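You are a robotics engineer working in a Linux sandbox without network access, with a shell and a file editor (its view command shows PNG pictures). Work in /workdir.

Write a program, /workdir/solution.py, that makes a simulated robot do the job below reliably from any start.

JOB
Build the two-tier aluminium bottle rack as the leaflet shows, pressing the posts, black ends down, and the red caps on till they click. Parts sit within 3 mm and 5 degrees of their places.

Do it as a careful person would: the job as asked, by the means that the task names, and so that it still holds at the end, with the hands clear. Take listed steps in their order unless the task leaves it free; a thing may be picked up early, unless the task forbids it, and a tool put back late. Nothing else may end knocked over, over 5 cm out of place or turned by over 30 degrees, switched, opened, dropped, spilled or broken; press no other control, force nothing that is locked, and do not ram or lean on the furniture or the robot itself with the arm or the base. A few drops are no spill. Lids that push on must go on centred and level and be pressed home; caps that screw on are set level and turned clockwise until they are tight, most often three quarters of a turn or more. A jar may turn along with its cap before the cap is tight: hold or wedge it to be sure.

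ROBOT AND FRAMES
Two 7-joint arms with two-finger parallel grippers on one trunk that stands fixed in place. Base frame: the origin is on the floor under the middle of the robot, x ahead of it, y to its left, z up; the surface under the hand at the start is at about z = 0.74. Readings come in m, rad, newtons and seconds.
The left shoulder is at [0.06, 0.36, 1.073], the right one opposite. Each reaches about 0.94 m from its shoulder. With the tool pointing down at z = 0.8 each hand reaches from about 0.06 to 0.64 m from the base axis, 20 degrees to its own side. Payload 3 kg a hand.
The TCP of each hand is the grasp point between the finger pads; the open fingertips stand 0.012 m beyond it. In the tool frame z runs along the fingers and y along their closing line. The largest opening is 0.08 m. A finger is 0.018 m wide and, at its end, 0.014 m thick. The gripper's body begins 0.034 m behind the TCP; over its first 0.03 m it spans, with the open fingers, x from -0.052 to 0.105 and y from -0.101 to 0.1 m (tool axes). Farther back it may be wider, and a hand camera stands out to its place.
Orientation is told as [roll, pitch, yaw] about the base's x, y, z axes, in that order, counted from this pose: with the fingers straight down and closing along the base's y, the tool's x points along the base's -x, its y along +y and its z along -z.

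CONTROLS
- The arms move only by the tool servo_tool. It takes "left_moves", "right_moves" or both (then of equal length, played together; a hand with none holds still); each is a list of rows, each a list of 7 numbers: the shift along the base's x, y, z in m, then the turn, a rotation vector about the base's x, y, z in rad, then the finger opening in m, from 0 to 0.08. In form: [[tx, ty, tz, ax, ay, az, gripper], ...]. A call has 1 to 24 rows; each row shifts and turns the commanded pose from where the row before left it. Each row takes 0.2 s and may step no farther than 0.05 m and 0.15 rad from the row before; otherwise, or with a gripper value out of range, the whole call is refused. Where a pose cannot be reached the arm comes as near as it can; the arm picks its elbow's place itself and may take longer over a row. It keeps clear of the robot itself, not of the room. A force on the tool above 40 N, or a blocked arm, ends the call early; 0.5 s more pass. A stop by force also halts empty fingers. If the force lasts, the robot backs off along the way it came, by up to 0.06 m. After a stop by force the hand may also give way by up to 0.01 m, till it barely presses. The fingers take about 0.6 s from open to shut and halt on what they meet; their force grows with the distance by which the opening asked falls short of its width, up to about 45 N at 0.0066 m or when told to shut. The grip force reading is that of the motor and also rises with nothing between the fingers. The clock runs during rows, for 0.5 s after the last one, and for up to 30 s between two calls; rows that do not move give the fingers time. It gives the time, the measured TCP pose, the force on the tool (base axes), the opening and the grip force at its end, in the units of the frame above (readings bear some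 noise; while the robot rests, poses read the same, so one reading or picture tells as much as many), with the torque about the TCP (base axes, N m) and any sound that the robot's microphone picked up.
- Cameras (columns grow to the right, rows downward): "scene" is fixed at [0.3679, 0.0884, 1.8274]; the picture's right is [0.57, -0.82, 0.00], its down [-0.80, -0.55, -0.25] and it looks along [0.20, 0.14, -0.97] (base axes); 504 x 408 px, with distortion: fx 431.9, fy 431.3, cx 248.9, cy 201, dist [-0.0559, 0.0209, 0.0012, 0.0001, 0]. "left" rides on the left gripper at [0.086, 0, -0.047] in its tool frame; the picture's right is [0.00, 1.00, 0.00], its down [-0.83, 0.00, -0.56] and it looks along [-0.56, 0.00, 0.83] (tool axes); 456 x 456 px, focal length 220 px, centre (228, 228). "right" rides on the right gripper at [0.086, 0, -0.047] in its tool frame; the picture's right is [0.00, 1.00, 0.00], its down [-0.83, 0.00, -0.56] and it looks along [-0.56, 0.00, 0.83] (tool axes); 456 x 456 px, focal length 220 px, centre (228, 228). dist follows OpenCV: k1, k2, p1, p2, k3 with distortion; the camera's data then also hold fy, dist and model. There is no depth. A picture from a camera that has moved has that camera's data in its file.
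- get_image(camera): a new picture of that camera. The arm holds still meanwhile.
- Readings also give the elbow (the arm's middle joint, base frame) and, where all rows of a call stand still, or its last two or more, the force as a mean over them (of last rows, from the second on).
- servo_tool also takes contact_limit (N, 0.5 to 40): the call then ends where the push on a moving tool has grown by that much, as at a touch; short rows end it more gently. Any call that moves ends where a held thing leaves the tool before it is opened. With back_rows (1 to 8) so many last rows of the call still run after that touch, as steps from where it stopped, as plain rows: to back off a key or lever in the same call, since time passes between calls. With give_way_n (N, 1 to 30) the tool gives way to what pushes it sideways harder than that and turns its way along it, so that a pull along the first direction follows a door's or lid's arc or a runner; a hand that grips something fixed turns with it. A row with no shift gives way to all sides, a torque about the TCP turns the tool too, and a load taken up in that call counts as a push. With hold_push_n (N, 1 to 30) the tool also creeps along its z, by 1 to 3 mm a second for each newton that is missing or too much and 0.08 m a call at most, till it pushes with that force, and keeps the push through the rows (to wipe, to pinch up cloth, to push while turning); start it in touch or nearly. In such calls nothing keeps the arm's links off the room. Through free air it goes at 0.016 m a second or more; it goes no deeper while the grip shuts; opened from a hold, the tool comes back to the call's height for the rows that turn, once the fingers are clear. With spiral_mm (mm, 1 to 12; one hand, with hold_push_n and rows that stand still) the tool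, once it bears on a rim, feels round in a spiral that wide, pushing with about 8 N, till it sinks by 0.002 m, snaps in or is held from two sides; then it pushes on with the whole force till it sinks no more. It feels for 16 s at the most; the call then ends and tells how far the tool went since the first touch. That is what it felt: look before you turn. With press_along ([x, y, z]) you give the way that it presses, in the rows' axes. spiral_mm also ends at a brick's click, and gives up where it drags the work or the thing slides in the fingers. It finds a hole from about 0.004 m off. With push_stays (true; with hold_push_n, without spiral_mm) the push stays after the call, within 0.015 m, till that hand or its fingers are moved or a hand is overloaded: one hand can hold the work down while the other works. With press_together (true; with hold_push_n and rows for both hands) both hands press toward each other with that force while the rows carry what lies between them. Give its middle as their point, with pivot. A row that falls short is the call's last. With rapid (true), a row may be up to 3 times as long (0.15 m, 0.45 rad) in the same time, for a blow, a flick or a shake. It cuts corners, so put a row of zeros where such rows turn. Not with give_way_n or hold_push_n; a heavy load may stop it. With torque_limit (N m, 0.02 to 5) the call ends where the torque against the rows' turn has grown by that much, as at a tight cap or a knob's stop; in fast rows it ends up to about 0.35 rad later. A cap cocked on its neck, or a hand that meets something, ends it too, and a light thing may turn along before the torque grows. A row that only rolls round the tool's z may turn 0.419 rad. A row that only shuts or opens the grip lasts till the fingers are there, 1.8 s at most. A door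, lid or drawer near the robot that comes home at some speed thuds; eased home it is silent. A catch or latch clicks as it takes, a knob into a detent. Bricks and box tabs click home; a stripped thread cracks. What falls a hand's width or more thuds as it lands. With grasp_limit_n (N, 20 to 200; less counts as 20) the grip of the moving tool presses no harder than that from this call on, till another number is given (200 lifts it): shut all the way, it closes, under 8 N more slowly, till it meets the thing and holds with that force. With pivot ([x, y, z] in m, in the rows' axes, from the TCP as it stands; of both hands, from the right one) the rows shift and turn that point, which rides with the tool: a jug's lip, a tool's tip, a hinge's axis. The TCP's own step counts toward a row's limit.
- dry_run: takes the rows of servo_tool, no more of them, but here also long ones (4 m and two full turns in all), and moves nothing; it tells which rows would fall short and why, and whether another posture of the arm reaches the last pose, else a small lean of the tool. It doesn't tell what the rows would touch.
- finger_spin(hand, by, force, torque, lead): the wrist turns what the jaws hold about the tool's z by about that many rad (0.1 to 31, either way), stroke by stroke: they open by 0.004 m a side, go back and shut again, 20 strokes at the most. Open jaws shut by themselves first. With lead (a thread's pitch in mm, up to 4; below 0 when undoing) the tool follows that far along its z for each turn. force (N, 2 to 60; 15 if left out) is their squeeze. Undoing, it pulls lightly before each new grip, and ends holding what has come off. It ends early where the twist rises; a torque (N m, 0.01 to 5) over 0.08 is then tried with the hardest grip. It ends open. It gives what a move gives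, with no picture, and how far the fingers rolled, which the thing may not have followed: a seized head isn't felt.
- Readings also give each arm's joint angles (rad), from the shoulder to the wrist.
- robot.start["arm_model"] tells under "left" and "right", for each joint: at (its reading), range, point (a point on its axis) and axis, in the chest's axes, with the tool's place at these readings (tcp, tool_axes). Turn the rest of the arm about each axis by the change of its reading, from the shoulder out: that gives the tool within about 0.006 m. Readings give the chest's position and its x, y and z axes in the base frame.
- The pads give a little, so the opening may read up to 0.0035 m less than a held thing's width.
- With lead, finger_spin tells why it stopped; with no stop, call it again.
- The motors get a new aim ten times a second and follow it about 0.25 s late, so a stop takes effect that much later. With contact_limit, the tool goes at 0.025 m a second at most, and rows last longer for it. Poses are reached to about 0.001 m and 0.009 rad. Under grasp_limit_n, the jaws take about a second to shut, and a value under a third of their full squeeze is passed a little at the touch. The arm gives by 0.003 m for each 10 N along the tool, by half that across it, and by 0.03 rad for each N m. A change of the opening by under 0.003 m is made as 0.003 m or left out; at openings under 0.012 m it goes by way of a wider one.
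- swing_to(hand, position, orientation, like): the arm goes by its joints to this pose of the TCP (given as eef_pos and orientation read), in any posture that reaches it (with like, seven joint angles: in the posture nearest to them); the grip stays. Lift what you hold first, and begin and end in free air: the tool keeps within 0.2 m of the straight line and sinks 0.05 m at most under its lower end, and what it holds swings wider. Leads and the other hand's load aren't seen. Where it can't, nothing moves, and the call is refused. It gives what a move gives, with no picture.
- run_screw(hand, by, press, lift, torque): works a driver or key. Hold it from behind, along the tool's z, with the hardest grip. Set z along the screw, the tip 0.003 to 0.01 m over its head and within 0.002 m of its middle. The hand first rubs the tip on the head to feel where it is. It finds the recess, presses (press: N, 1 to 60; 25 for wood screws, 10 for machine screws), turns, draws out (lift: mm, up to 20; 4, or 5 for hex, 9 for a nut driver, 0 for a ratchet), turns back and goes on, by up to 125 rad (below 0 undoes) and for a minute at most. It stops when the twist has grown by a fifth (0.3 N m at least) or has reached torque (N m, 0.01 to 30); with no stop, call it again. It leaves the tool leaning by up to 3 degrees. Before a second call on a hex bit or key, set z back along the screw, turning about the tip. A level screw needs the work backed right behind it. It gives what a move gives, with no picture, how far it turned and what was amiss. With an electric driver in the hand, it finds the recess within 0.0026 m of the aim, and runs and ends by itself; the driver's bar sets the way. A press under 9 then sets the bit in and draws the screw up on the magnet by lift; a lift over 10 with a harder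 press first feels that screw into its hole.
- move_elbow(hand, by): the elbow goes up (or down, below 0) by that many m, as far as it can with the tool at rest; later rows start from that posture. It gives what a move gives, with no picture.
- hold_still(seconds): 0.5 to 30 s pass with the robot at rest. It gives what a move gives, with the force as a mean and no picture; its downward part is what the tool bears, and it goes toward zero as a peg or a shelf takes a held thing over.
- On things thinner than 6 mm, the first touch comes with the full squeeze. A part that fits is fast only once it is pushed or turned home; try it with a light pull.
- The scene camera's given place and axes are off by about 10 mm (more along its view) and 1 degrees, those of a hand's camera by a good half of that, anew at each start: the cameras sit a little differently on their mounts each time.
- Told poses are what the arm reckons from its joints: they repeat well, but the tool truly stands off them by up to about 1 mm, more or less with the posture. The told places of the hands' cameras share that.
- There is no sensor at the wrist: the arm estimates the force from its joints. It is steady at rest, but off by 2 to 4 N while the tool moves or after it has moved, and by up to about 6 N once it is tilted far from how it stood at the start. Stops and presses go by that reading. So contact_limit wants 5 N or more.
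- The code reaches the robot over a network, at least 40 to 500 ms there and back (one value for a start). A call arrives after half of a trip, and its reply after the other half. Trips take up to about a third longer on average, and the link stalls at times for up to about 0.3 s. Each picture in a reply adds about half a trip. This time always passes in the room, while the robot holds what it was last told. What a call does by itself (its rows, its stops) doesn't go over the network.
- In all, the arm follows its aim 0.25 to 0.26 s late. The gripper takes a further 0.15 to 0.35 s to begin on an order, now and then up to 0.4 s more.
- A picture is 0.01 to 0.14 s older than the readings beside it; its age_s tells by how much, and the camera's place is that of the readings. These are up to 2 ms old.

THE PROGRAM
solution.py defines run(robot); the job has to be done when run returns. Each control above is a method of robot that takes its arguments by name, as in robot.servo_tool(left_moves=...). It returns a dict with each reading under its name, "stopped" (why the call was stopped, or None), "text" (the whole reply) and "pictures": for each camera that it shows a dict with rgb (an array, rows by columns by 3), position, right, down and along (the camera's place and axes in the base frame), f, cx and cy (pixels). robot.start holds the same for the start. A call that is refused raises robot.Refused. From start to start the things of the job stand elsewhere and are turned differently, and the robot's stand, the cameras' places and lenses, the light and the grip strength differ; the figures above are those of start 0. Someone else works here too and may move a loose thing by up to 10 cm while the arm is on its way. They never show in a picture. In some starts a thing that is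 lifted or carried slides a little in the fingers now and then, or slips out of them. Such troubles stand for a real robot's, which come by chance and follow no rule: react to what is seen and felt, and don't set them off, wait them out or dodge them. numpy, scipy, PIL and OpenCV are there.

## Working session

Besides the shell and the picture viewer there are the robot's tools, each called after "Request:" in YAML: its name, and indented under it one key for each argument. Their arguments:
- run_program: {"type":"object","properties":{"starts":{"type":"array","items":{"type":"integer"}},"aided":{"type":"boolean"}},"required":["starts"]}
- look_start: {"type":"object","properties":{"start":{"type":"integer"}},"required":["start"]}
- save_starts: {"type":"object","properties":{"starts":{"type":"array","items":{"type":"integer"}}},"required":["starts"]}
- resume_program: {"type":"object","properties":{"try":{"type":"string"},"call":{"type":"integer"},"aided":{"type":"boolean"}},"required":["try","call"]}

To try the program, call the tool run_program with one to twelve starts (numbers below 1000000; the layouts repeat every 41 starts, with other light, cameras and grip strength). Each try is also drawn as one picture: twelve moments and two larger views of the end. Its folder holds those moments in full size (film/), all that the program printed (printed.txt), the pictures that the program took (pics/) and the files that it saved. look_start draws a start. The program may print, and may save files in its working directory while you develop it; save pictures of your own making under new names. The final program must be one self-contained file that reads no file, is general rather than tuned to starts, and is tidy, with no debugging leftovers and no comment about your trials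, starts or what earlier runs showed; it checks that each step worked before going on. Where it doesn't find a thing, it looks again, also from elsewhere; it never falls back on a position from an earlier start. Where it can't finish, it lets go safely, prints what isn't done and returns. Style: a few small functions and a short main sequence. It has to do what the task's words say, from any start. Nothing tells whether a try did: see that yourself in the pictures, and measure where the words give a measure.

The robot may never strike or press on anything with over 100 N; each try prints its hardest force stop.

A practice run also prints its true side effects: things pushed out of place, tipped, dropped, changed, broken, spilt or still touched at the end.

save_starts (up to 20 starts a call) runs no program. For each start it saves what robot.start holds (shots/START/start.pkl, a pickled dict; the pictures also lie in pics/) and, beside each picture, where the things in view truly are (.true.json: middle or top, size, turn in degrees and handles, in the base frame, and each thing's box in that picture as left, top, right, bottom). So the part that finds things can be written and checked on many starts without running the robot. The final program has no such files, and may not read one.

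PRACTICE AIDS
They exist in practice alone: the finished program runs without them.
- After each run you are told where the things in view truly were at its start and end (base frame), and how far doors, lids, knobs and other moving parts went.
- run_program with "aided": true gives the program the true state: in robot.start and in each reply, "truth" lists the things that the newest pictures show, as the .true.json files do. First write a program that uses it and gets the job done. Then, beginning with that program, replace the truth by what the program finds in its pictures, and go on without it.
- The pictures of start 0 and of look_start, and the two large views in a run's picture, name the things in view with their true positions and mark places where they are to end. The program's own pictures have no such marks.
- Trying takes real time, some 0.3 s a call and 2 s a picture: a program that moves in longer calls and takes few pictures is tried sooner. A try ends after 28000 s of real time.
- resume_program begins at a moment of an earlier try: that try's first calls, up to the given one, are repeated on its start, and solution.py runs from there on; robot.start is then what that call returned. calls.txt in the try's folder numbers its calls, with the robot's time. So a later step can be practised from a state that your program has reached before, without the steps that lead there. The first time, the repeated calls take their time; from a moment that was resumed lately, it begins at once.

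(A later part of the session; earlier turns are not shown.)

```bash
cd /workdir && wc -l src/*.py && cat build.sh exp.sh lg.sh && cat src/a_geom.py src/b_shapes.py
```

```text
   62 src/a_geom.py
   82 src/b_shapes.py
  130 src/c_view.py
  113 src/d_fit.py
   89 src/e_hand.py
   88 src/f_bench.py
   72 src/g_survey.py
  220 src/h_work.py
   57 src/z_spy.py
  913 total
#!/bin/bash
# ./build.sh [final]
cd /workdir
if [ "$1" = final ]; then cat src/[a-y]_*.py | grep -v '#dev$' > solution.py; else cat src/[a-z]_*.py > solution.py; fi
python3 -m py_compile solution.py && wc -l solution.py
#!/bin/bash
# ./exp.sh file : dev build whose run() is taken from file
cd /workdir; cat src/[a-z]_*.py $1 > solution.py; python3 -m py_compile solution.py
#!/bin/bash
# brief log: ./lg.sh run [from-pattern]
sed -n "/${2:-^PICK}/,\$p" /workdir/runs/$1/log.txt | grep -v '^  look\|^   tier' | awk '!/^  move/ || /\{|stopped|heard|short/' | sed 's/contact_limit/cl/; s/ gap / g/; s/  */ /g; s/\[ /[/g; s/^ move //' | cut -c1-${3:-230}
import itertools
from collections import namedtuple

import cv2
import numpy as np
from scipy.optimize import least_squares
from scipy.spatial.transform import Rotation

MM = 0.001
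UP = np.array([0.0, 0.0, 1.0])
FINGERS_DOWN = np.diag([-1.0, 1.0, -1.0])


# ---------------------------------------------------------------- poses (4 x 4 matrices)

def pose(at=(0, 0, 0), yaw=0.0, axes=None):
    result = np.eye(4)
    result[:3, :3] = Rotation.from_rotvec(UP * yaw).as_matrix() if axes is None else axes
    result[:3, 3] = at
    return result


def tool_pose(at, yaw=0.0, pitch=0.0, roll=0.0):
    return pose(at, axes=Rotation.from_euler("xyz", [roll, pitch, yaw]).as_matrix() @ FINGERS_DOWN)


def inverse(frame):
    return np.linalg.inv(frame)


def apply(frame, points):
    return np.asarray(points) @ frame[:3, :3].T + frame[:3, 3]


def raised(frame, height):
    return pose(UP * height) @ frame


def nudged(frame, step):
    """The frame shifted by step[:3] and turned about its own origin by step[3:] (base axes)."""
    return pose(frame[:3, 3] + step[:3], axes=Rotation.from_rotvec(step[3:]).as_matrix() @ frame[:3, :3])


def difference(to, start):
    """The step for which nudged(start, step) is to."""
    turn = Rotation.from_matrix(to[:3, :3] @ start[:3, :3].T).as_rotvec()
    return np.concatenate([to[:3, 3] - start[:3, 3], turn])


def gaps(one, other):
    """Distance and angle between two poses."""
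    step = difference(one, other)
    return np.linalg.norm(step[:3]), np.linalg.norm(step[3:])


def yaw_of(frame):
    return np.arctan2(-frame[0, 1], frame[1, 1])


def wrapped(angle, period=2 * np.pi):
    return (angle + period / 2) % period - period / 2


# ---------------------------------------------------------------- the kit (sizes in mm, origins at the foot)

class Shape:
    """A part as boxes that hide things, points along its edges, and points on its plain faces."""

    def __init__(self, pieces):
        self.boxes, self.points, self.directions, self.plain = (np.concatenate(p) for p in zip(*pieces))

    def placed(self, frame):
        """This shape as a piece of a larger one; the frame turns by quarter turns only."""
        return (np.sort(apply(frame, self.boxes), axis=1), apply(frame, self.points),
                self.directions @ frame[:3, :3].T, apply(frame, self.plain))


def piece(lines=(), boxes=(), plain=()):
    points, directions = [np.zeros((0, 3))], [np.zeros((0, 3))]
    for start, end in np.array(lines, float) * MM:
        length = np.linalg.norm(end - start)
        count = max(2, int(length / (3.5 * MM if length > 0.05 else 2 * MM)))
        points.append(np.linspace(start, end, count + 2)[1:-1])
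        directions.append(np.tile((end - start) / length, (count, 1)))
    boxes = (np.reshape(boxes, (-1, 2, 3)) + [[0.15], [-0.15]]) * MM
    return boxes, np.concatenate(points), np.concatenate(directions), np.reshape(plain, (-1, 3)) * MM


def square(x, y, z, half_x, half_y):
    return [(x + i * half_x, y + j * half_y, z) for i, j in ((-1, -1), (1, -1), (1, 1), (-1, 1))]


def outline(corners):
    return list(zip(corners, corners[1:] + corners[:1]))


def block(x, y, half_x, half_y, foot, head, taper=(0, 0)):
    """An upright box from foot to head, whose head end may be chamfered by taper in x and y."""
    shoulder = head - np.sign(head - foot) * 2.8 if any(taper) else head
    levels = [square(x, y, foot, half_x, half_y), square(x, y, shoulder, half_x, half_y)]
    if any(taper):
        levels.append(square(x, y, head, half_x - taper[0], half_y - taper[1]))
    lines = [line for level in levels for line in outline(level)]
    lines += [line for lower, upper in zip(levels, levels[1:]) for line in zip(lower, upper)]
    boxes = [np.sort([(*level[0][:2], foot), level[2]], axis=0) for level in levels[1:]]
    return piece(lines, boxes)


def spigot(x, y, foot, head):
    return block(x, y, 7.5, 7.5, foot, head, (2.2, 2.2))


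def post(length):
    return Shape([block(0, 0, 9.9, 9.9, 0, length),
                  piece(outline(square(0, 0, length, 7.6, 7.6)) + outline(square(0, 0, 7.5, 9.9, 9.9)))])


def rail(length):
    half = length / 2
    top, bottom = square(0, 0, 19.7, half, 10), square(0, 0, 0, half, 10)
    return Shape([piece(outline(top) + outline(bottom)[::2] + list(zip(top, bottom)), [(bottom[0], top[2])])])


CORNERS = [(-110, -50), (110, -50), (110, 50), (-110, 50)]
BASE = Shape([block(x, y, 10, 10, 4, 24) for x, y in CORNERS] + [spigot(x, y, 24, 50) for x, y in CORNERS]
             + [block(0, y, 100, 9.8, 4, 23.8) for y in (-50, 50)] + [block(x, 0, 9.8, 40, 4, 23.8) for x in (-110, 110)]
             + [piece(plain=[(x, 0, 10) for x in range(-70, 71, 20)])])
SHELF = Shape([piece(outline(square(0, 0, 3, 122, 62)), [((-122, -62, 0), (122, 62, 3))],
                     [(side * x, y, 3) for side in (-1, 1) for x in (45, 65, 85) for y in range(-45, 46, 15)]),
               block(0, 0, 2.9, 39.8, 3, 29.8)] + [piece(outline(square(x, y, 3, 8.3, 8.3))) for x, y in CORNERS])
JOINT = Shape([spigot(0, 0, 20, 0), block(0, 0, 9.8, 9.8, 20, 40), spigot(0, 0, 40, 62),
               block(17, 0, 7, 7.6, 22, 38, (0, 2.2)), block(0, 17, 7.6, 7, 22, 38, (2.2, 0))])
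GUARD = Shape([block(0, 0, 100, 9.9, 18, 37.8)] + [block(x, 0, 9.9, 9.9, 18, 38) for x in (-110, 110)]
              + [spigot(x, 0, 18, 0) for x in (-110, 110)])
CAP = Shape([block(0, 0, 9.7, 9.7, 0.4, 21.5)])
LONG_POST, SHORT_POST, LONG_RAIL, SHORT_RAIL = post(100), post(45), rail(199), rail(79)

TRAY_PLACES = ([(LONG_POST, -112.5 + 45 * i, 52) for i in range(4)] + [(SHORT_POST, x, 52) for x in (67.5, 112.5)]
               + [(JOINT, -99 + 62 * i, -54) for i in range(4)] + [(CAP, 109, y) for y in (-117, -177)]
               + [(SHORT_RAIL, x, -100) for x in (-82, 38)] + [(LONG_RAIL, -22, y) for y in (-147, -194)]
               + [(GUARD, 0, 0)])
RIM = Shape([piece(outline(square(0, -72.5, 8, 134 - inset, 148.5 - inset))) for inset in (0, 4)])
TRAY = Shape([shape.placed(pose((x * MM, y * MM, 0))) for shape, x, y in TRAY_PLACES])
```

```bash
cd /workdir && cat src/c_view.py src/d_fit.py
```

```text
# ---------------------------------------------------------------- pictures

TONES = np.array([[1 / 3, 0.25, 0.2], [1 / 3, 0.0, -0.4], [1 / 3, -0.25, 0.2]], np.float32)
ANGLES = 12


def finger_boxes(gap):
    """What the fingers and the gripper's body fill, in the tool frame."""
    spans = [(10, 0.0, 15, -10, 11), (11, 2, 22, -22, -10), (12, 6, 28, -45, -22)]
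    boxes = [np.array([[-34, -102, -100], [34, 102, -33]]) * MM]
    for side, (width, inner, outer, back, front) in itertools.product((-1, 1), spans):
        near, far = sorted(side * (gap / 2 + reach * MM) for reach in (inner, outer))
        boxes.append([[-width * MM, near, back * MM], [width * MM, far, front * MM]])
    return np.array(boxes)


def blocked(points, eye, boxes):
    """Which points lie behind one of the boxes as seen from the eye (all in the boxes' frame)."""
    rays = eye - points
    rays[np.abs(rays) < 1e-9] = 1e-9
    hidden = np.zeros(len(points), bool)
    for low, high in boxes:
        first, second = (low - points) / rays, (high - points) / rays
        enter, leave = np.minimum(first, second).max(1), np.maximum(first, second).min(1)
        hidden |= (enter < leave) & (leave > 0) & (enter < 1)
    return hidden


class View:
    """A picture of a hand camera, with the pose and opening of that hand."""

    def __init__(self, picture, tool, gap, mount):
        axes = np.array([picture["right"], picture["down"], picture["along"]], float).T
        self.told = pose(picture["position"], axes=Rotation.from_matrix(axes).as_matrix())
        self.camera = self.told @ mount
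        self.focal = picture["f"]
        self.centre = np.array([picture["cx"], picture["cy"]]) - 0.5
        self.rgb = np.asarray(picture["rgb"], np.float32)
        self.tones = self.rgb @ TONES
        self.smooth = cv2.GaussianBlur(self.tones, (0, 0), 0.6)
        self.size = np.array(self.rgb.shape[1::-1])
        self.tool, self.gap = tool, gap
        grey = self.smooth[..., 0]
        self.grain = max(0.35, 1.5 * float(np.median(np.abs(grey[:, 2:] - grey[:, :-2]))) / 2)
        self.maps = {}

    def project(self, points):
        """Pixels and depths of points given in the base frame."""
        local = (points - self.camera[:3, 3]) @ self.camera[:3, :3]
        depth = np.maximum(local[..., 2], 1e-3)
        return local[..., :2] / depth[..., None] * self.focal + self.centre, depth

    def inside(self, pixels):
        return ((pixels > 4) & (pixels < self.size - 5)).all(-1)

    def shows(self, points, others):
        """Which points are in the picture and hidden neither by the fingers nor by the (shape, pose) pairs."""
        pixels, depth = self.project(points)
        seen = self.inside(pixels) & (depth > 0.02)
        for boxes, frame in [(finger_boxes(self.gap), self.tool)] + [(s.boxes, f) for s, f in others]:
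            back = inverse(frame)
            seen[seen] = ~blocked(apply(back, points[seen]), apply(back, self.camera[:3, 3]), boxes)
        return seen

    def sample(self, image, pixels):
        flat = pixels.reshape(len(pixels), -1, 2).astype(np.float32)
        values = cv2.remap(image, flat, None, cv2.INTER_LINEAR, borderMode=cv2.BORDER_REPLICATE)
        return values.reshape(pixels.shape[:-1] + image.shape[2:])

    def normals(self, points, directions):
        """Pixels of edge points, and the edges' unit normals in the picture."""
        pixels, _ = self.project(points)
        along = self.project(points + directions * 1e-4)[0] - pixels
        along /= np.linalg.norm(along, axis=-1, keepdims=True) + 1e-12
        return pixels, np.stack([-along[..., 1], along[..., 0]], -1)

    def nearest_edges(self, pixels, normals, spread):
        """For each pixel, the offset along its normal to the likeliest edge, and that edge's clearness."""
        steps = np.arange(-np.ceil(2.5 * spread) - 1.5, np.ceil(2.5 * spread) + 1.6, 0.5)
        line = pixels[:, None] + steps[:, None] * normals[:, None]
        along = normals[:, None, ::-1] * (1, -1)
        profile = sum(self.sample(self.smooth, line + shift * along) for shift in (-2, -1, 0, 1, 2)) / 5
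        slope = np.linalg.norm(profile[:, 2:] - profile[:, :-2], axis=2)
        before, here, after = slope[:, :-2], slope[:, 1:-1], slope[:, 2:]
        clear = here ** 2 / (here ** 2 + (4 * self.grain) ** 2) * ((here >= before) & (here > after))
        merit = clear * here ** 0.25 * np.exp(-0.5 * (steps[2:-2] / spread) ** 2)
        best = np.arange(len(pixels)), merit.argmax(1)
        bend = np.minimum(before[best] - 2 * here[best] + after[best], -1e-6)
        return steps[2:-2][best[1]] + 0.25 * np.clip((before[best] - after[best]) / bend, -1, 1), clear[best]

    def edge_maps(self, blur):
        """For each direction, how near each pixel lies to a clear edge across it (0 to 1)."""
        if 0 not in self.maps:
            u, v = np.meshgrid(np.arange(-6, 7), np.arange(-6, 7))
            slopes, crests = [], []
            for angle in np.arange(ANGLES) * np.pi / ANGLES:
                across, along = u * np.cos(angle) + v * np.sin(angle), v * np.cos(angle) - u * np.sin(angle)
                kernel = across * np.exp(-0.5 * (across / 0.9) ** 2 - 0.5 * (along / 2.6) ** 2)
                slope = np.linalg.norm(cv2.filter2D(self.tones, -1, kernel / (kernel * across).sum()), axis=2)
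                beside = [cv2.warpAffine(slope, np.float32([[1, 0, s * np.cos(angle)], [0, 1, s * np.sin(angle)]]),
                                         tuple(self.size)) for s in (-1, 1)]
                slopes.append(slope)
                crests.append(slope >= np.maximum(*beside))
            slopes = np.array(slopes)
            floor = max(4 * np.median(slopes), 0.8)
            clear = slopes ** 4 / (slopes ** 4 + floor ** 4) * (slopes > 0.7 * slopes.max(0))
            self.maps[0] = (clear * np.array(crests)).astype(np.float32)
        if blur not in self.maps:
            maps = np.array([np.minimum(cv2.GaussianBlur(m, (0, 0), blur) * blur * 2.5, 1) for m in self.maps[0]])
            maps = np.concatenate([maps, maps.max(0, keepdims=True)])
            maps[:, [0, -1], :] = maps[:, :, [0, -1]] = 0.25
            self.maps[blur] = maps
        return self.maps[blur]

    def match(self, shape, chosen, poses, blur):
        """For many poses at once, how well the chosen edge points lie on edges and the plain faces on none."""
        maps = self.edge_maps(blur)
        local = (inverse(self.camera) @ poses)[:, :3].astype(np.float32)
        points = np.concatenate([shape.points[chosen], shape.plain]).astype(np.float32)
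        x, y, z = (local[:, :, :3] @ points.T + local[:, :, 3:]).transpose(1, 0, 2)
        dx, dy, dz = (local[:, :, :3] @ shape.directions[chosen].T.astype(np.float32)).transpose(1, 0, 2)
        x, y = x / np.maximum(z, 1e-3), y / np.maximum(z, 1e-3)
        column = np.clip(x * self.focal + self.centre[0] + 0.5, 0, self.size[0] - 1).astype(int)
        row = np.clip(y * self.focal + self.centre[1] + 0.5, 0, self.size[1] - 1).astype(int)
        n = len(chosen)
        angle = np.rint(np.arctan2(x[:, :n] * dz - dx, dy - y[:, :n] * dz) * (ANGLES / np.pi)).astype(int) % ANGLES
        score = maps[angle, row[:, :n], column[:, :n]].mean(1)
        return score - 0.4 * maps[-1, row[:, n:], column[:, n:]].mean(1) if len(shape.plain) else score


# ---------------------------------------------------------------- finding a shape in pictures

def leeway(across, height, tilt, turn):
    """How unsure a pose is, as six standard deviations."""
    return np.array([across, across, height, tilt, tilt, turn])


def visible(shape, frame, view, others, most=None):
    """Numbers of the shape's edge points that the view should show."""
    chosen = np.flatnonzero(view.shows(apply(frame, shape.points), [(shape, frame), *others]))
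    if most and len(chosen) > most:
        chosen = chosen[np.linspace(0, len(chosen) - 1, most).astype(int)]
    return chosen


def sweep(shape, view, middle, reach, period, count, step=0.007):
    """The best few poses on a grid of shifts (up to reach in x and y) and turns about the upright."""
    shifts = np.array(list(itertools.product(*(np.arange(-r, r + step / 2, step) for r in reach))))
    radius = np.linalg.norm(shape.points - shape.points.mean(0), axis=1).max()
    depth = np.linalg.norm(middle[:3, 3] - view.camera[:3, 3])
    blur = float(np.clip(np.round(0.7 * step / depth * view.focal), 2, 8))
    found = []
    for yaw in np.linspace(0, period, int(np.ceil(period / min(1.6 * step / radius, 0.26))), endpoint=False):
        frame = nudged(middle, np.array([0, 0, 0, 0, 0, yaw]))
        eye = apply(inverse(frame), view.camera[:3, 3])
        chosen = np.flatnonzero(~blocked(shape.points, eye, shape.boxes))
        chosen = chosen[np.linspace(0, len(chosen) - 1, 90).astype(int)]
        poses = np.tile(frame, (len(shifts), 1, 1))
        poses[:, :2, 3] += shifts
        scores = view.match(shape, chosen, poses, blur)
        found += [(scores[i], poses[i]) for i in np.argsort(-scores)[:count]]
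    best = []
    for _, frame in sorted(found, key=lambda item: -item[0]):
        if len(best) < count and all(np.abs(frame - other)[:3].dot([0.7 * radius] * 3 + [1]).max() > 2.2 * step
                                     for other in best):
            best.append(frame)
    return best


def settle(shape, frame, views, spread, others=(), blurs=(5, 3, 3, 2, 1.5), axes=np.eye(3), tries=500):
    """Improves a rough pose by shrinking random steps (spread, in the given axes); gives its score too."""
    random, score = np.random.default_rng(0), 0.0
    mean, cover, start = np.zeros(6), np.diag(spread ** 2), frame
    turn_to_base = np.kron(np.eye(2), axes)
    for blur in blurs:
        steps = np.vstack([mean, random.multivariate_normal(mean, cover, tries, check_valid="ignore")])
        moves = steps @ turn_to_base.T
        poses = np.tile(start, (len(steps), 1, 1))
        poses[:, :3, :3] = Rotation.from_rotvec(moves[:, 3:]).as_matrix() @ start[:3, :3]
        poses[:, :3, 3] += moves[:, :3]
        seen = [(view, visible(shape, frame, view, others, 160)) for view in views]
        seen = [(view, chosen) for view, chosen in seen if len(chosen) > 20]
        if not seen:
            return 0.0, start
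        scores = np.average([view.match(shape, chosen, poses, blur) for view, chosen in seen], axis=0,
                            weights=[len(chosen) for _, chosen in seen])
        scores -= 0.002 * ((steps / spread) ** 2).sum(1)
        elite = np.argsort(-scores)[:16]
        mean, cover = steps[elite[:4]].mean(0), 1.3 * np.cov(steps[elite].T) + np.diag((0.04 * spread) ** 2)
        score, frame = scores[elite[0]], poses[elite[0]]
    return score, frame


def refine(shape, frame, views, spread, others=(), expected=None, axes=np.eye(3), windows=(2.5, 2, 1.5, 1.2, 1, 1)):
    """Fits the pose to the nearest edges, to a fraction of a pixel; also gives the share of edges that agree."""
    expected = frame if expected is None else expected
    turn_to_base = np.kron(np.eye(2), axes)
    prior = turn_to_base @ np.diag(spread ** -2.0) @ turn_to_base.T
    support = 0.0
    for window in windows:
        normal_matrix, right_side, agree = prior.copy(), prior @ difference(expected, frame), []
        for view in views:
            chosen = visible(shape, frame, view, others)
            if len(chosen) < 10:
                continue
            points = apply(frame, shape.points[chosen])
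            pixels, normals = view.normals(points, shape.directions[chosen] @ frame[:3, :3].T)
            offsets, clear = view.nearest_edges(pixels, normals, window)
            by_shift = np.stack([((view.project(points + 1e-5 * e)[0] - pixels) * normals).sum(1) / 1e-5
                                 for e in np.eye(3)], 1)
            slopes = np.hstack([by_shift, np.cross(points - frame[:3, 3], by_shift)])
            weights = clear / (1 + (offsets / (0.6 * window)) ** 2) ** 2
            normal_matrix += slopes.T @ (slopes * weights[:, None])
            right_side += slopes.T @ (weights * offsets)
            agree.append(clear * np.exp(-0.5 * (offsets / 0.9) ** 2))
        if not agree:
            return 0.0, frame
        support = float(np.concatenate(agree).mean())
        frame = nudged(frame, np.linalg.solve(normal_matrix, right_side))
    return support, frame


def follow(shape, frame, view, spreads, others, axes=np.eye(3)):
    """The fit near a known pose; each wider spread has to give a clearly better one to be believed."""
    fits = [refine(shape, frame, [view], spreads[0], others, frame, axes)]
    for rank, spread in enumerate(spreads):
        rough = settle(shape, frame, [view], spread, others, axes=axes)[1]
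        support, found = refine(shape, rough, [view], spread, others, frame, axes)
        log("   tier", round(support, 2), np.round(np.kron(np.eye(2), axes.T) @ difference(found, frame) * 1000, 1))  #dev
        fits.append((support - 0.07 * rank, found))
    return max(fits, key=lambda fit: fit[0])


def best_fits(shape, seeds, views, spread, others=(), keep=4):
    """Follows up rough poses; gives the best few as (support, pose), the best first."""
    rough = sorted((settle(shape, seed, views, spread, others) for seed in seeds), key=lambda item: -item[0])
    fits = []
    for _, frame in rough[:keep]:
        _, frame = settle(shape, frame, views, spread / 2, others, (2, 2, 1.5, 1.5))
        fits.append(refine(shape, frame, views, spread, others))
    return sorted(fits, key=lambda item: -item[0])
```

```bash
cd /workdir && cat src/e_hand.py src/f_bench.py src/g_survey.py
```

```text
# ---------------------------------------------------------------- a hand

class Hand:
    """One arm: its moves, its fingers and its camera."""

    def __init__(self, robot, name):
        self.robot, self.name = robot, name
        self.side = 1 if name == "left" else -1
        self.shoulder = np.array(robot.start["chest position"]) + robot.start["arm_model"][name]["point"][0]
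        self.mount = np.eye(4)
        self.part = self.in_hand = None
        self.sounds = ""
        self.read(robot.start)
        self.aim, self.opening = self.tool, min(self.gap, 0.08)

    def read(self, reply):
        roll, pitch, yaw = reply[self.name + "_orientation"]
        self.tool = tool_pose(reply[self.name + "_eef_pos"], yaw, pitch, roll)
        self.gap, self.stopped = reply[self.name + "_finger_gap"], reply["stopped"]
        self.sounds += reply.get("heard") or ""

    def wrist_turn(self, tool):
        """How far the wrist is turned from the middle of its range, and the yaw of that middle."""
        out = tool[:3, 3] - self.shoulder
        middle = np.arctan2(out[1], out[0]) - self.side * np.pi / 4
        return wrapped(yaw_of(tool) - middle), middle

    def reaches(self, tool):
        out = tool[:3, 3] - 0.207 * tool[:3, 2] - self.shoulder
        along = out @ tool[:3, 2]
        stretch = np.hypot(np.sqrt(out @ out - along ** 2) - 0.088, along)
        return 0.25 < stretch < 0.706 and abs(self.wrist_turn(tool)[0]) < 2.55

    def between(self, start, goal, step):
        """Poses along a straight line; the wrist turns the way that its range allows."""
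        yaws = [sum(self.wrist_turn(frame)) for frame in (start, goal)]
        leans = [pose(yaw=-yaw) @ pose(axes=frame[:3, :3]) for yaw, frame in zip(yaws, (start, goal))]
        lean, shift = difference(leans[1], leans[0]), goal[:3, 3] - start[:3, 3]
        turn = np.hypot(yaws[1] - yaws[0], np.linalg.norm(lean))
        count = int(max(1, np.ceil(np.linalg.norm(shift) / step), np.ceil(turn / 0.125)))
        return [pose(start[:3, 3] + t * shift, (1 - t) * yaws[0] + t * yaws[1]) @ nudged(leans[0], t * lean)
                for t in np.arange(1, count + 1) / count]

    def move(self, *goals, step=0.04, rest=0, **options):
        """Goes through the goals; tells whether it got to the last without a stop."""
        track = [self.aim]
        for goal in goals:
            track += self.between(track[-1], goal, step)
        track += [track[-1]] * rest
        rows = [[*map(float, difference(b, a)), float(self.opening)] for a, b in zip(track, track[1:])]
        for first in range(0, len(rows), 24):
            self.read(self.robot.servo_tool(**{self.name + "_moves": rows[first:first + 24]}, **options))
            self.aim = track[min(first + 24, len(rows))]
            distance, angle = gaps(self.tool, self.aim)
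            log(f"  move {self.name} {fmt(self.tool)} err {np.round(difference(self.tool, self.aim) * 1000, 1)} gap {self.gap}", options or "", self.robot.extra(self.name))  #dev
            if self.stopped or distance > 0.004 or angle > 0.04:
                self.aim = self.tool
                return False
        self.aim = nudged(self.aim, 0.25 * difference(self.tool, self.aim))
        return True

    def grip(self, opening):
        self.opening = float(np.clip(opening, 0, 0.08))
        self.move(self.aim, rest=1)

    def look(self):
        picture = self.robot.get_image(camera=self.name)["pictures"][self.name]
        self.robot.keep(picture, self)  #dev
        return View(picture, self.tool, self.gap, self.mount)

    def looking_at(self, point, distance, yaw, pitch):
        """The tool pose from which the camera sees the point in the middle of its picture."""
        tool = tool_pose((0, 0, 0), yaw, pitch)
        tool[:3, 3] = point - apply(tool, CAMERA_PLACE + distance * CAMERA_AXIS)
        return tool


CAMERA_PLACE, CAMERA_AXIS = np.array([0.086, 0, -0.047]), np.array([-0.56, 0, 0.83])
HAND_BULK = np.array([[[-52, -101, -110], [35, 101, -34]], [[35, -30, -110], [105, 30, -34]]]) * MM


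def hand_boxes(opening):
    return np.concatenate([finger_boxes(opening)[1:], HAND_BULK])


def box_corners(boxes):
    return np.array([corner for low, high in boxes for corner in itertools.product(*zip(low, high))])


# ---------------------------------------------------------------- what stands on the table

TABLE = 0.74
TRAY_FLOOR = 4 * MM


class Trouble(Exception):
    """A step that could not be done."""


class Lost(Trouble):
    """A part is not where it was, or has left the fingers."""


class Part:
    def __init__(self, shape, frame):
        self.shape, self.frame = shape, frame


class Bench:
    """The hands, the loose parts, and the rack as far as it is built."""

    def __init__(self, robot):
        self.robot = robot
        self.left, self.right = self.hands = Hand(robot, "left"), Hand(robot, "right")
        self.loose, self.built = [], []
        self.rack = self.rim = None

    def add_to_rack(self, shape, place):
        self.built.append((shape, place))
        self.rack.shape = Shape([shape.placed(place) for shape, place in self.built])

    def things(self, without=None):
        """The (shape, pose) of everything known, held parts too."""
        for hand in self.hands:
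            if hand.part:
                hand.part.frame = hand.tool @ hand.in_hand
        parts = self.loose + [part for part in (self.rack, self.left.part, self.right.part) if part]
        return [(part.shape, part.frame) for part in parts if part is not without]

    def obstacles(self, without=None):
        parts = [part for part in self.loose + [self.rack] if part and part is not without]
        return np.concatenate([np.zeros((0, 3))] + [apply(part.frame, part.shape.points) for part in parts])


def fits(tool, opening, obstacles, margin=2 * MM):
    """Whether the hand has room at this pose."""
    boxes = hand_boxes(opening)
    local = apply(inverse(tool), obstacles)[:, None]
    touches = ((local > boxes[:, 0] - margin) & (local < boxes[:, 1] + margin)).all(2).any()
    return not touches and apply(tool, box_corners(boxes))[:, 2].min() > TABLE + margin


def travel(bench, hand, goal):
    """Up, across above everything near the way, and down to the goal."""
    start = hand.aim
    bulk = box_corners(hand_boxes(hand.opening))
    if hand.part:
        bulk = np.vstack([bulk, apply(hand.in_hand, box_corners(hand.part.shape.boxes))])
    hang = max(-(bulk @ frame[2, :3]).min() for frame in (start, goal))
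    ends = [frame.copy() for frame in (start, goal, start, goal)]
    if gaps(start, goal)[0] > 0.2:
        for frame in ends[2:]:
            frame[0, 3] = min(frame[0, 3], 0.7)
    route = [ends[0], ends[2], ends[3], ends[1]]
    way = np.concatenate([np.linspace(a[:2, 3], b[:2, 3], 12) for a, b in zip(route, route[1:])])
    obstacles = bench.obstacles()
    near = np.linalg.norm(obstacles[:, None, :2] - way, axis=2).min(1) < 0.15
    height = max(obstacles[near, 2].max(initial=0), TABLE + 0.04) + hang + 0.02
    for frame in route:
        frame[2, 3] = max(frame[2, 3], height)
    for leg in ([route[0]], route[1:], [goal]):
        leg = [frame for frame, before in zip(leg, [hand.aim] + leg) if max(gaps(frame, before)) > 2e-3]
        if leg and not hand.move(*leg):
            return False
    return True


def park(bench, hand):
    goal = tool_pose((0.28, hand.side * 0.62, TABLE + 0.27))
    if gaps(goal, hand.tool)[0] > 0.02:
        travel(bench, hand, goal)


def take_turn(bench, hand):
    park(bench, bench.right if hand is bench.left else bench.left)


# ---------------------------------------------------------------- looking round

def overview(bench, hand, x, y):
    """A picture from high above the point."""
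    poses = [hand.looking_at(np.array([x, y, TABLE]), 0.39, 0.0, pitch) for pitch in (0.25, 0.1, -0.05, -0.2)]
    travel(bench, hand, next((tool for tool in poses if hand.reaches(tool)), poses[-1]))
    return hand.look()


def scan(bench, hand, shape, height, spots, period, spread, enough, known=()):
    """Looks from above at one spot after another, till it sees the shape somewhere new."""
    for x, y in spots:
        view = overview(bench, hand, x, y)
        seeds = sweep(shape, view, pose((x, y, height)), (0.19, 0.25), period, 24 if shape is SHELF else 10)
        for support, frame in best_fits(shape, seeds, [view], spread, keep=8):
            whole = view.inside(view.project(apply(frame, shape.points))[0]).mean() > 0.85
            log("scan", round(support, 2), fmt(frame), whole)  #dev
            if support > enough and whole and all(gaps(frame, other)[0] > 0.06 for other in known):
                return frame
    raise Trouble("a part could not be found")


def calibrate(bench, hand, part, middle):
    """Looks at the part from several sides and works out how the camera truly sits on the hand."""
    sightings = []
    for yaw, pitch in ((0, 0.5), (0.9, 0.15), (0, -0.15), (-1.3, 0.1), (-2.3, 0.35), (-1.2, 0.55)):
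        tool = hand.looking_at(apply(part.frame, middle), 0.26, hand.side * yaw, pitch)
        if hand.reaches(tool) and travel(bench, hand, tool):
            view = hand.look()
            spread = leeway(0.009, 0.007, 0.015, 0.015)
            support, frame = best_fits(part.shape, [part.frame] * 1, [view], spread)[0]
            log("calib", round(support, 2), fmt(frame))  #dev
            if support > 0.45:
                sightings.append((view.told, inverse(view.camera) @ frame))
    if len(sightings) < 3:
        raise Trouble("the hand camera could not be calibrated")
    level = pose(part.frame[:3, 3], yaw_of(part.frame))

    def misfit(values):
        mount, frame = nudged(np.eye(4), values[:6]), nudged(level, values[6:])
        errors = [difference(told @ mount @ seen, frame) / leeway(4e-4, 4e-4, 0.002, 0.002) for told, seen in sightings]
        return np.concatenate(errors + [values[:6] / leeway(0.008, 0.008, 0.015, 0.015), values[9:11] / 0.002])

    values = least_squares(misfit, np.zeros(12), x_scale=1e-3, loss="soft_l1").x
    hand.mount, part.frame = nudged(np.eye(4), values[:6]), nudged(level, values[6:])
    log("mount", np.round(values[:6] * 1000, 1), fmt(part.frame), "\n", np.round(misfit(values)[:-8].reshape(-1, 6), 1))  #dev


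def survey(bench):
    """Finds the tray's parts, the base frame and the shelves."""
    steady = leeway(0.006, 0.006, 0.01, 0.05)
    take_turn(bench, bench.right)
    spots = [(0.7, -0.1), (0.6, -0.25), (0.62, 0.05), (0.45, -0.1)]
    tray = Part(TRAY, scan(bench, bench.right, TRAY, TABLE + TRAY_FLOOR, spots, 2 * np.pi, steady, 0.42))
    bench.loose = [tray]
    calibrate(bench, bench.right, tray, np.array([0, -0.07, 0.02]))
    bench.loose = [Part(shape, tray.frame @ pose((x * MM, y * MM, 0))) for shape, x, y in TRAY_PLACES]
    bench.rim = Part(RIM, tray.frame)
    bench.loose.append(bench.rim)
    take_turn(bench, bench.left)
    spots = [(0.65, 0.22), (0.5, 0.25), (0.72, 0.35), (0.45, 0.05)]
    base = Part(BASE, scan(bench, bench.left, BASE, TABLE, spots, np.pi, steady, 0.5))
    bench.loose.append(base)
    calibrate(bench, bench.left, base, 0.02 * UP)
    spots = [(0.55, 0.52), (0.76, 0.55), (0.65, 0.65), (0.75, 0.42), (0.45, 0.4)]
    for first in range(2):
        known = [part.frame for part in bench.loose if part.shape is SHELF]
        frame = scan(bench, bench.left, SHELF, TABLE + 0.012, spots[first:] + spots[:first], np.pi,
                     leeway(0.007, 0.007, 0.08, 0.05), 0.55, known)
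        bench.loose.append(Part(SHELF, frame))
```

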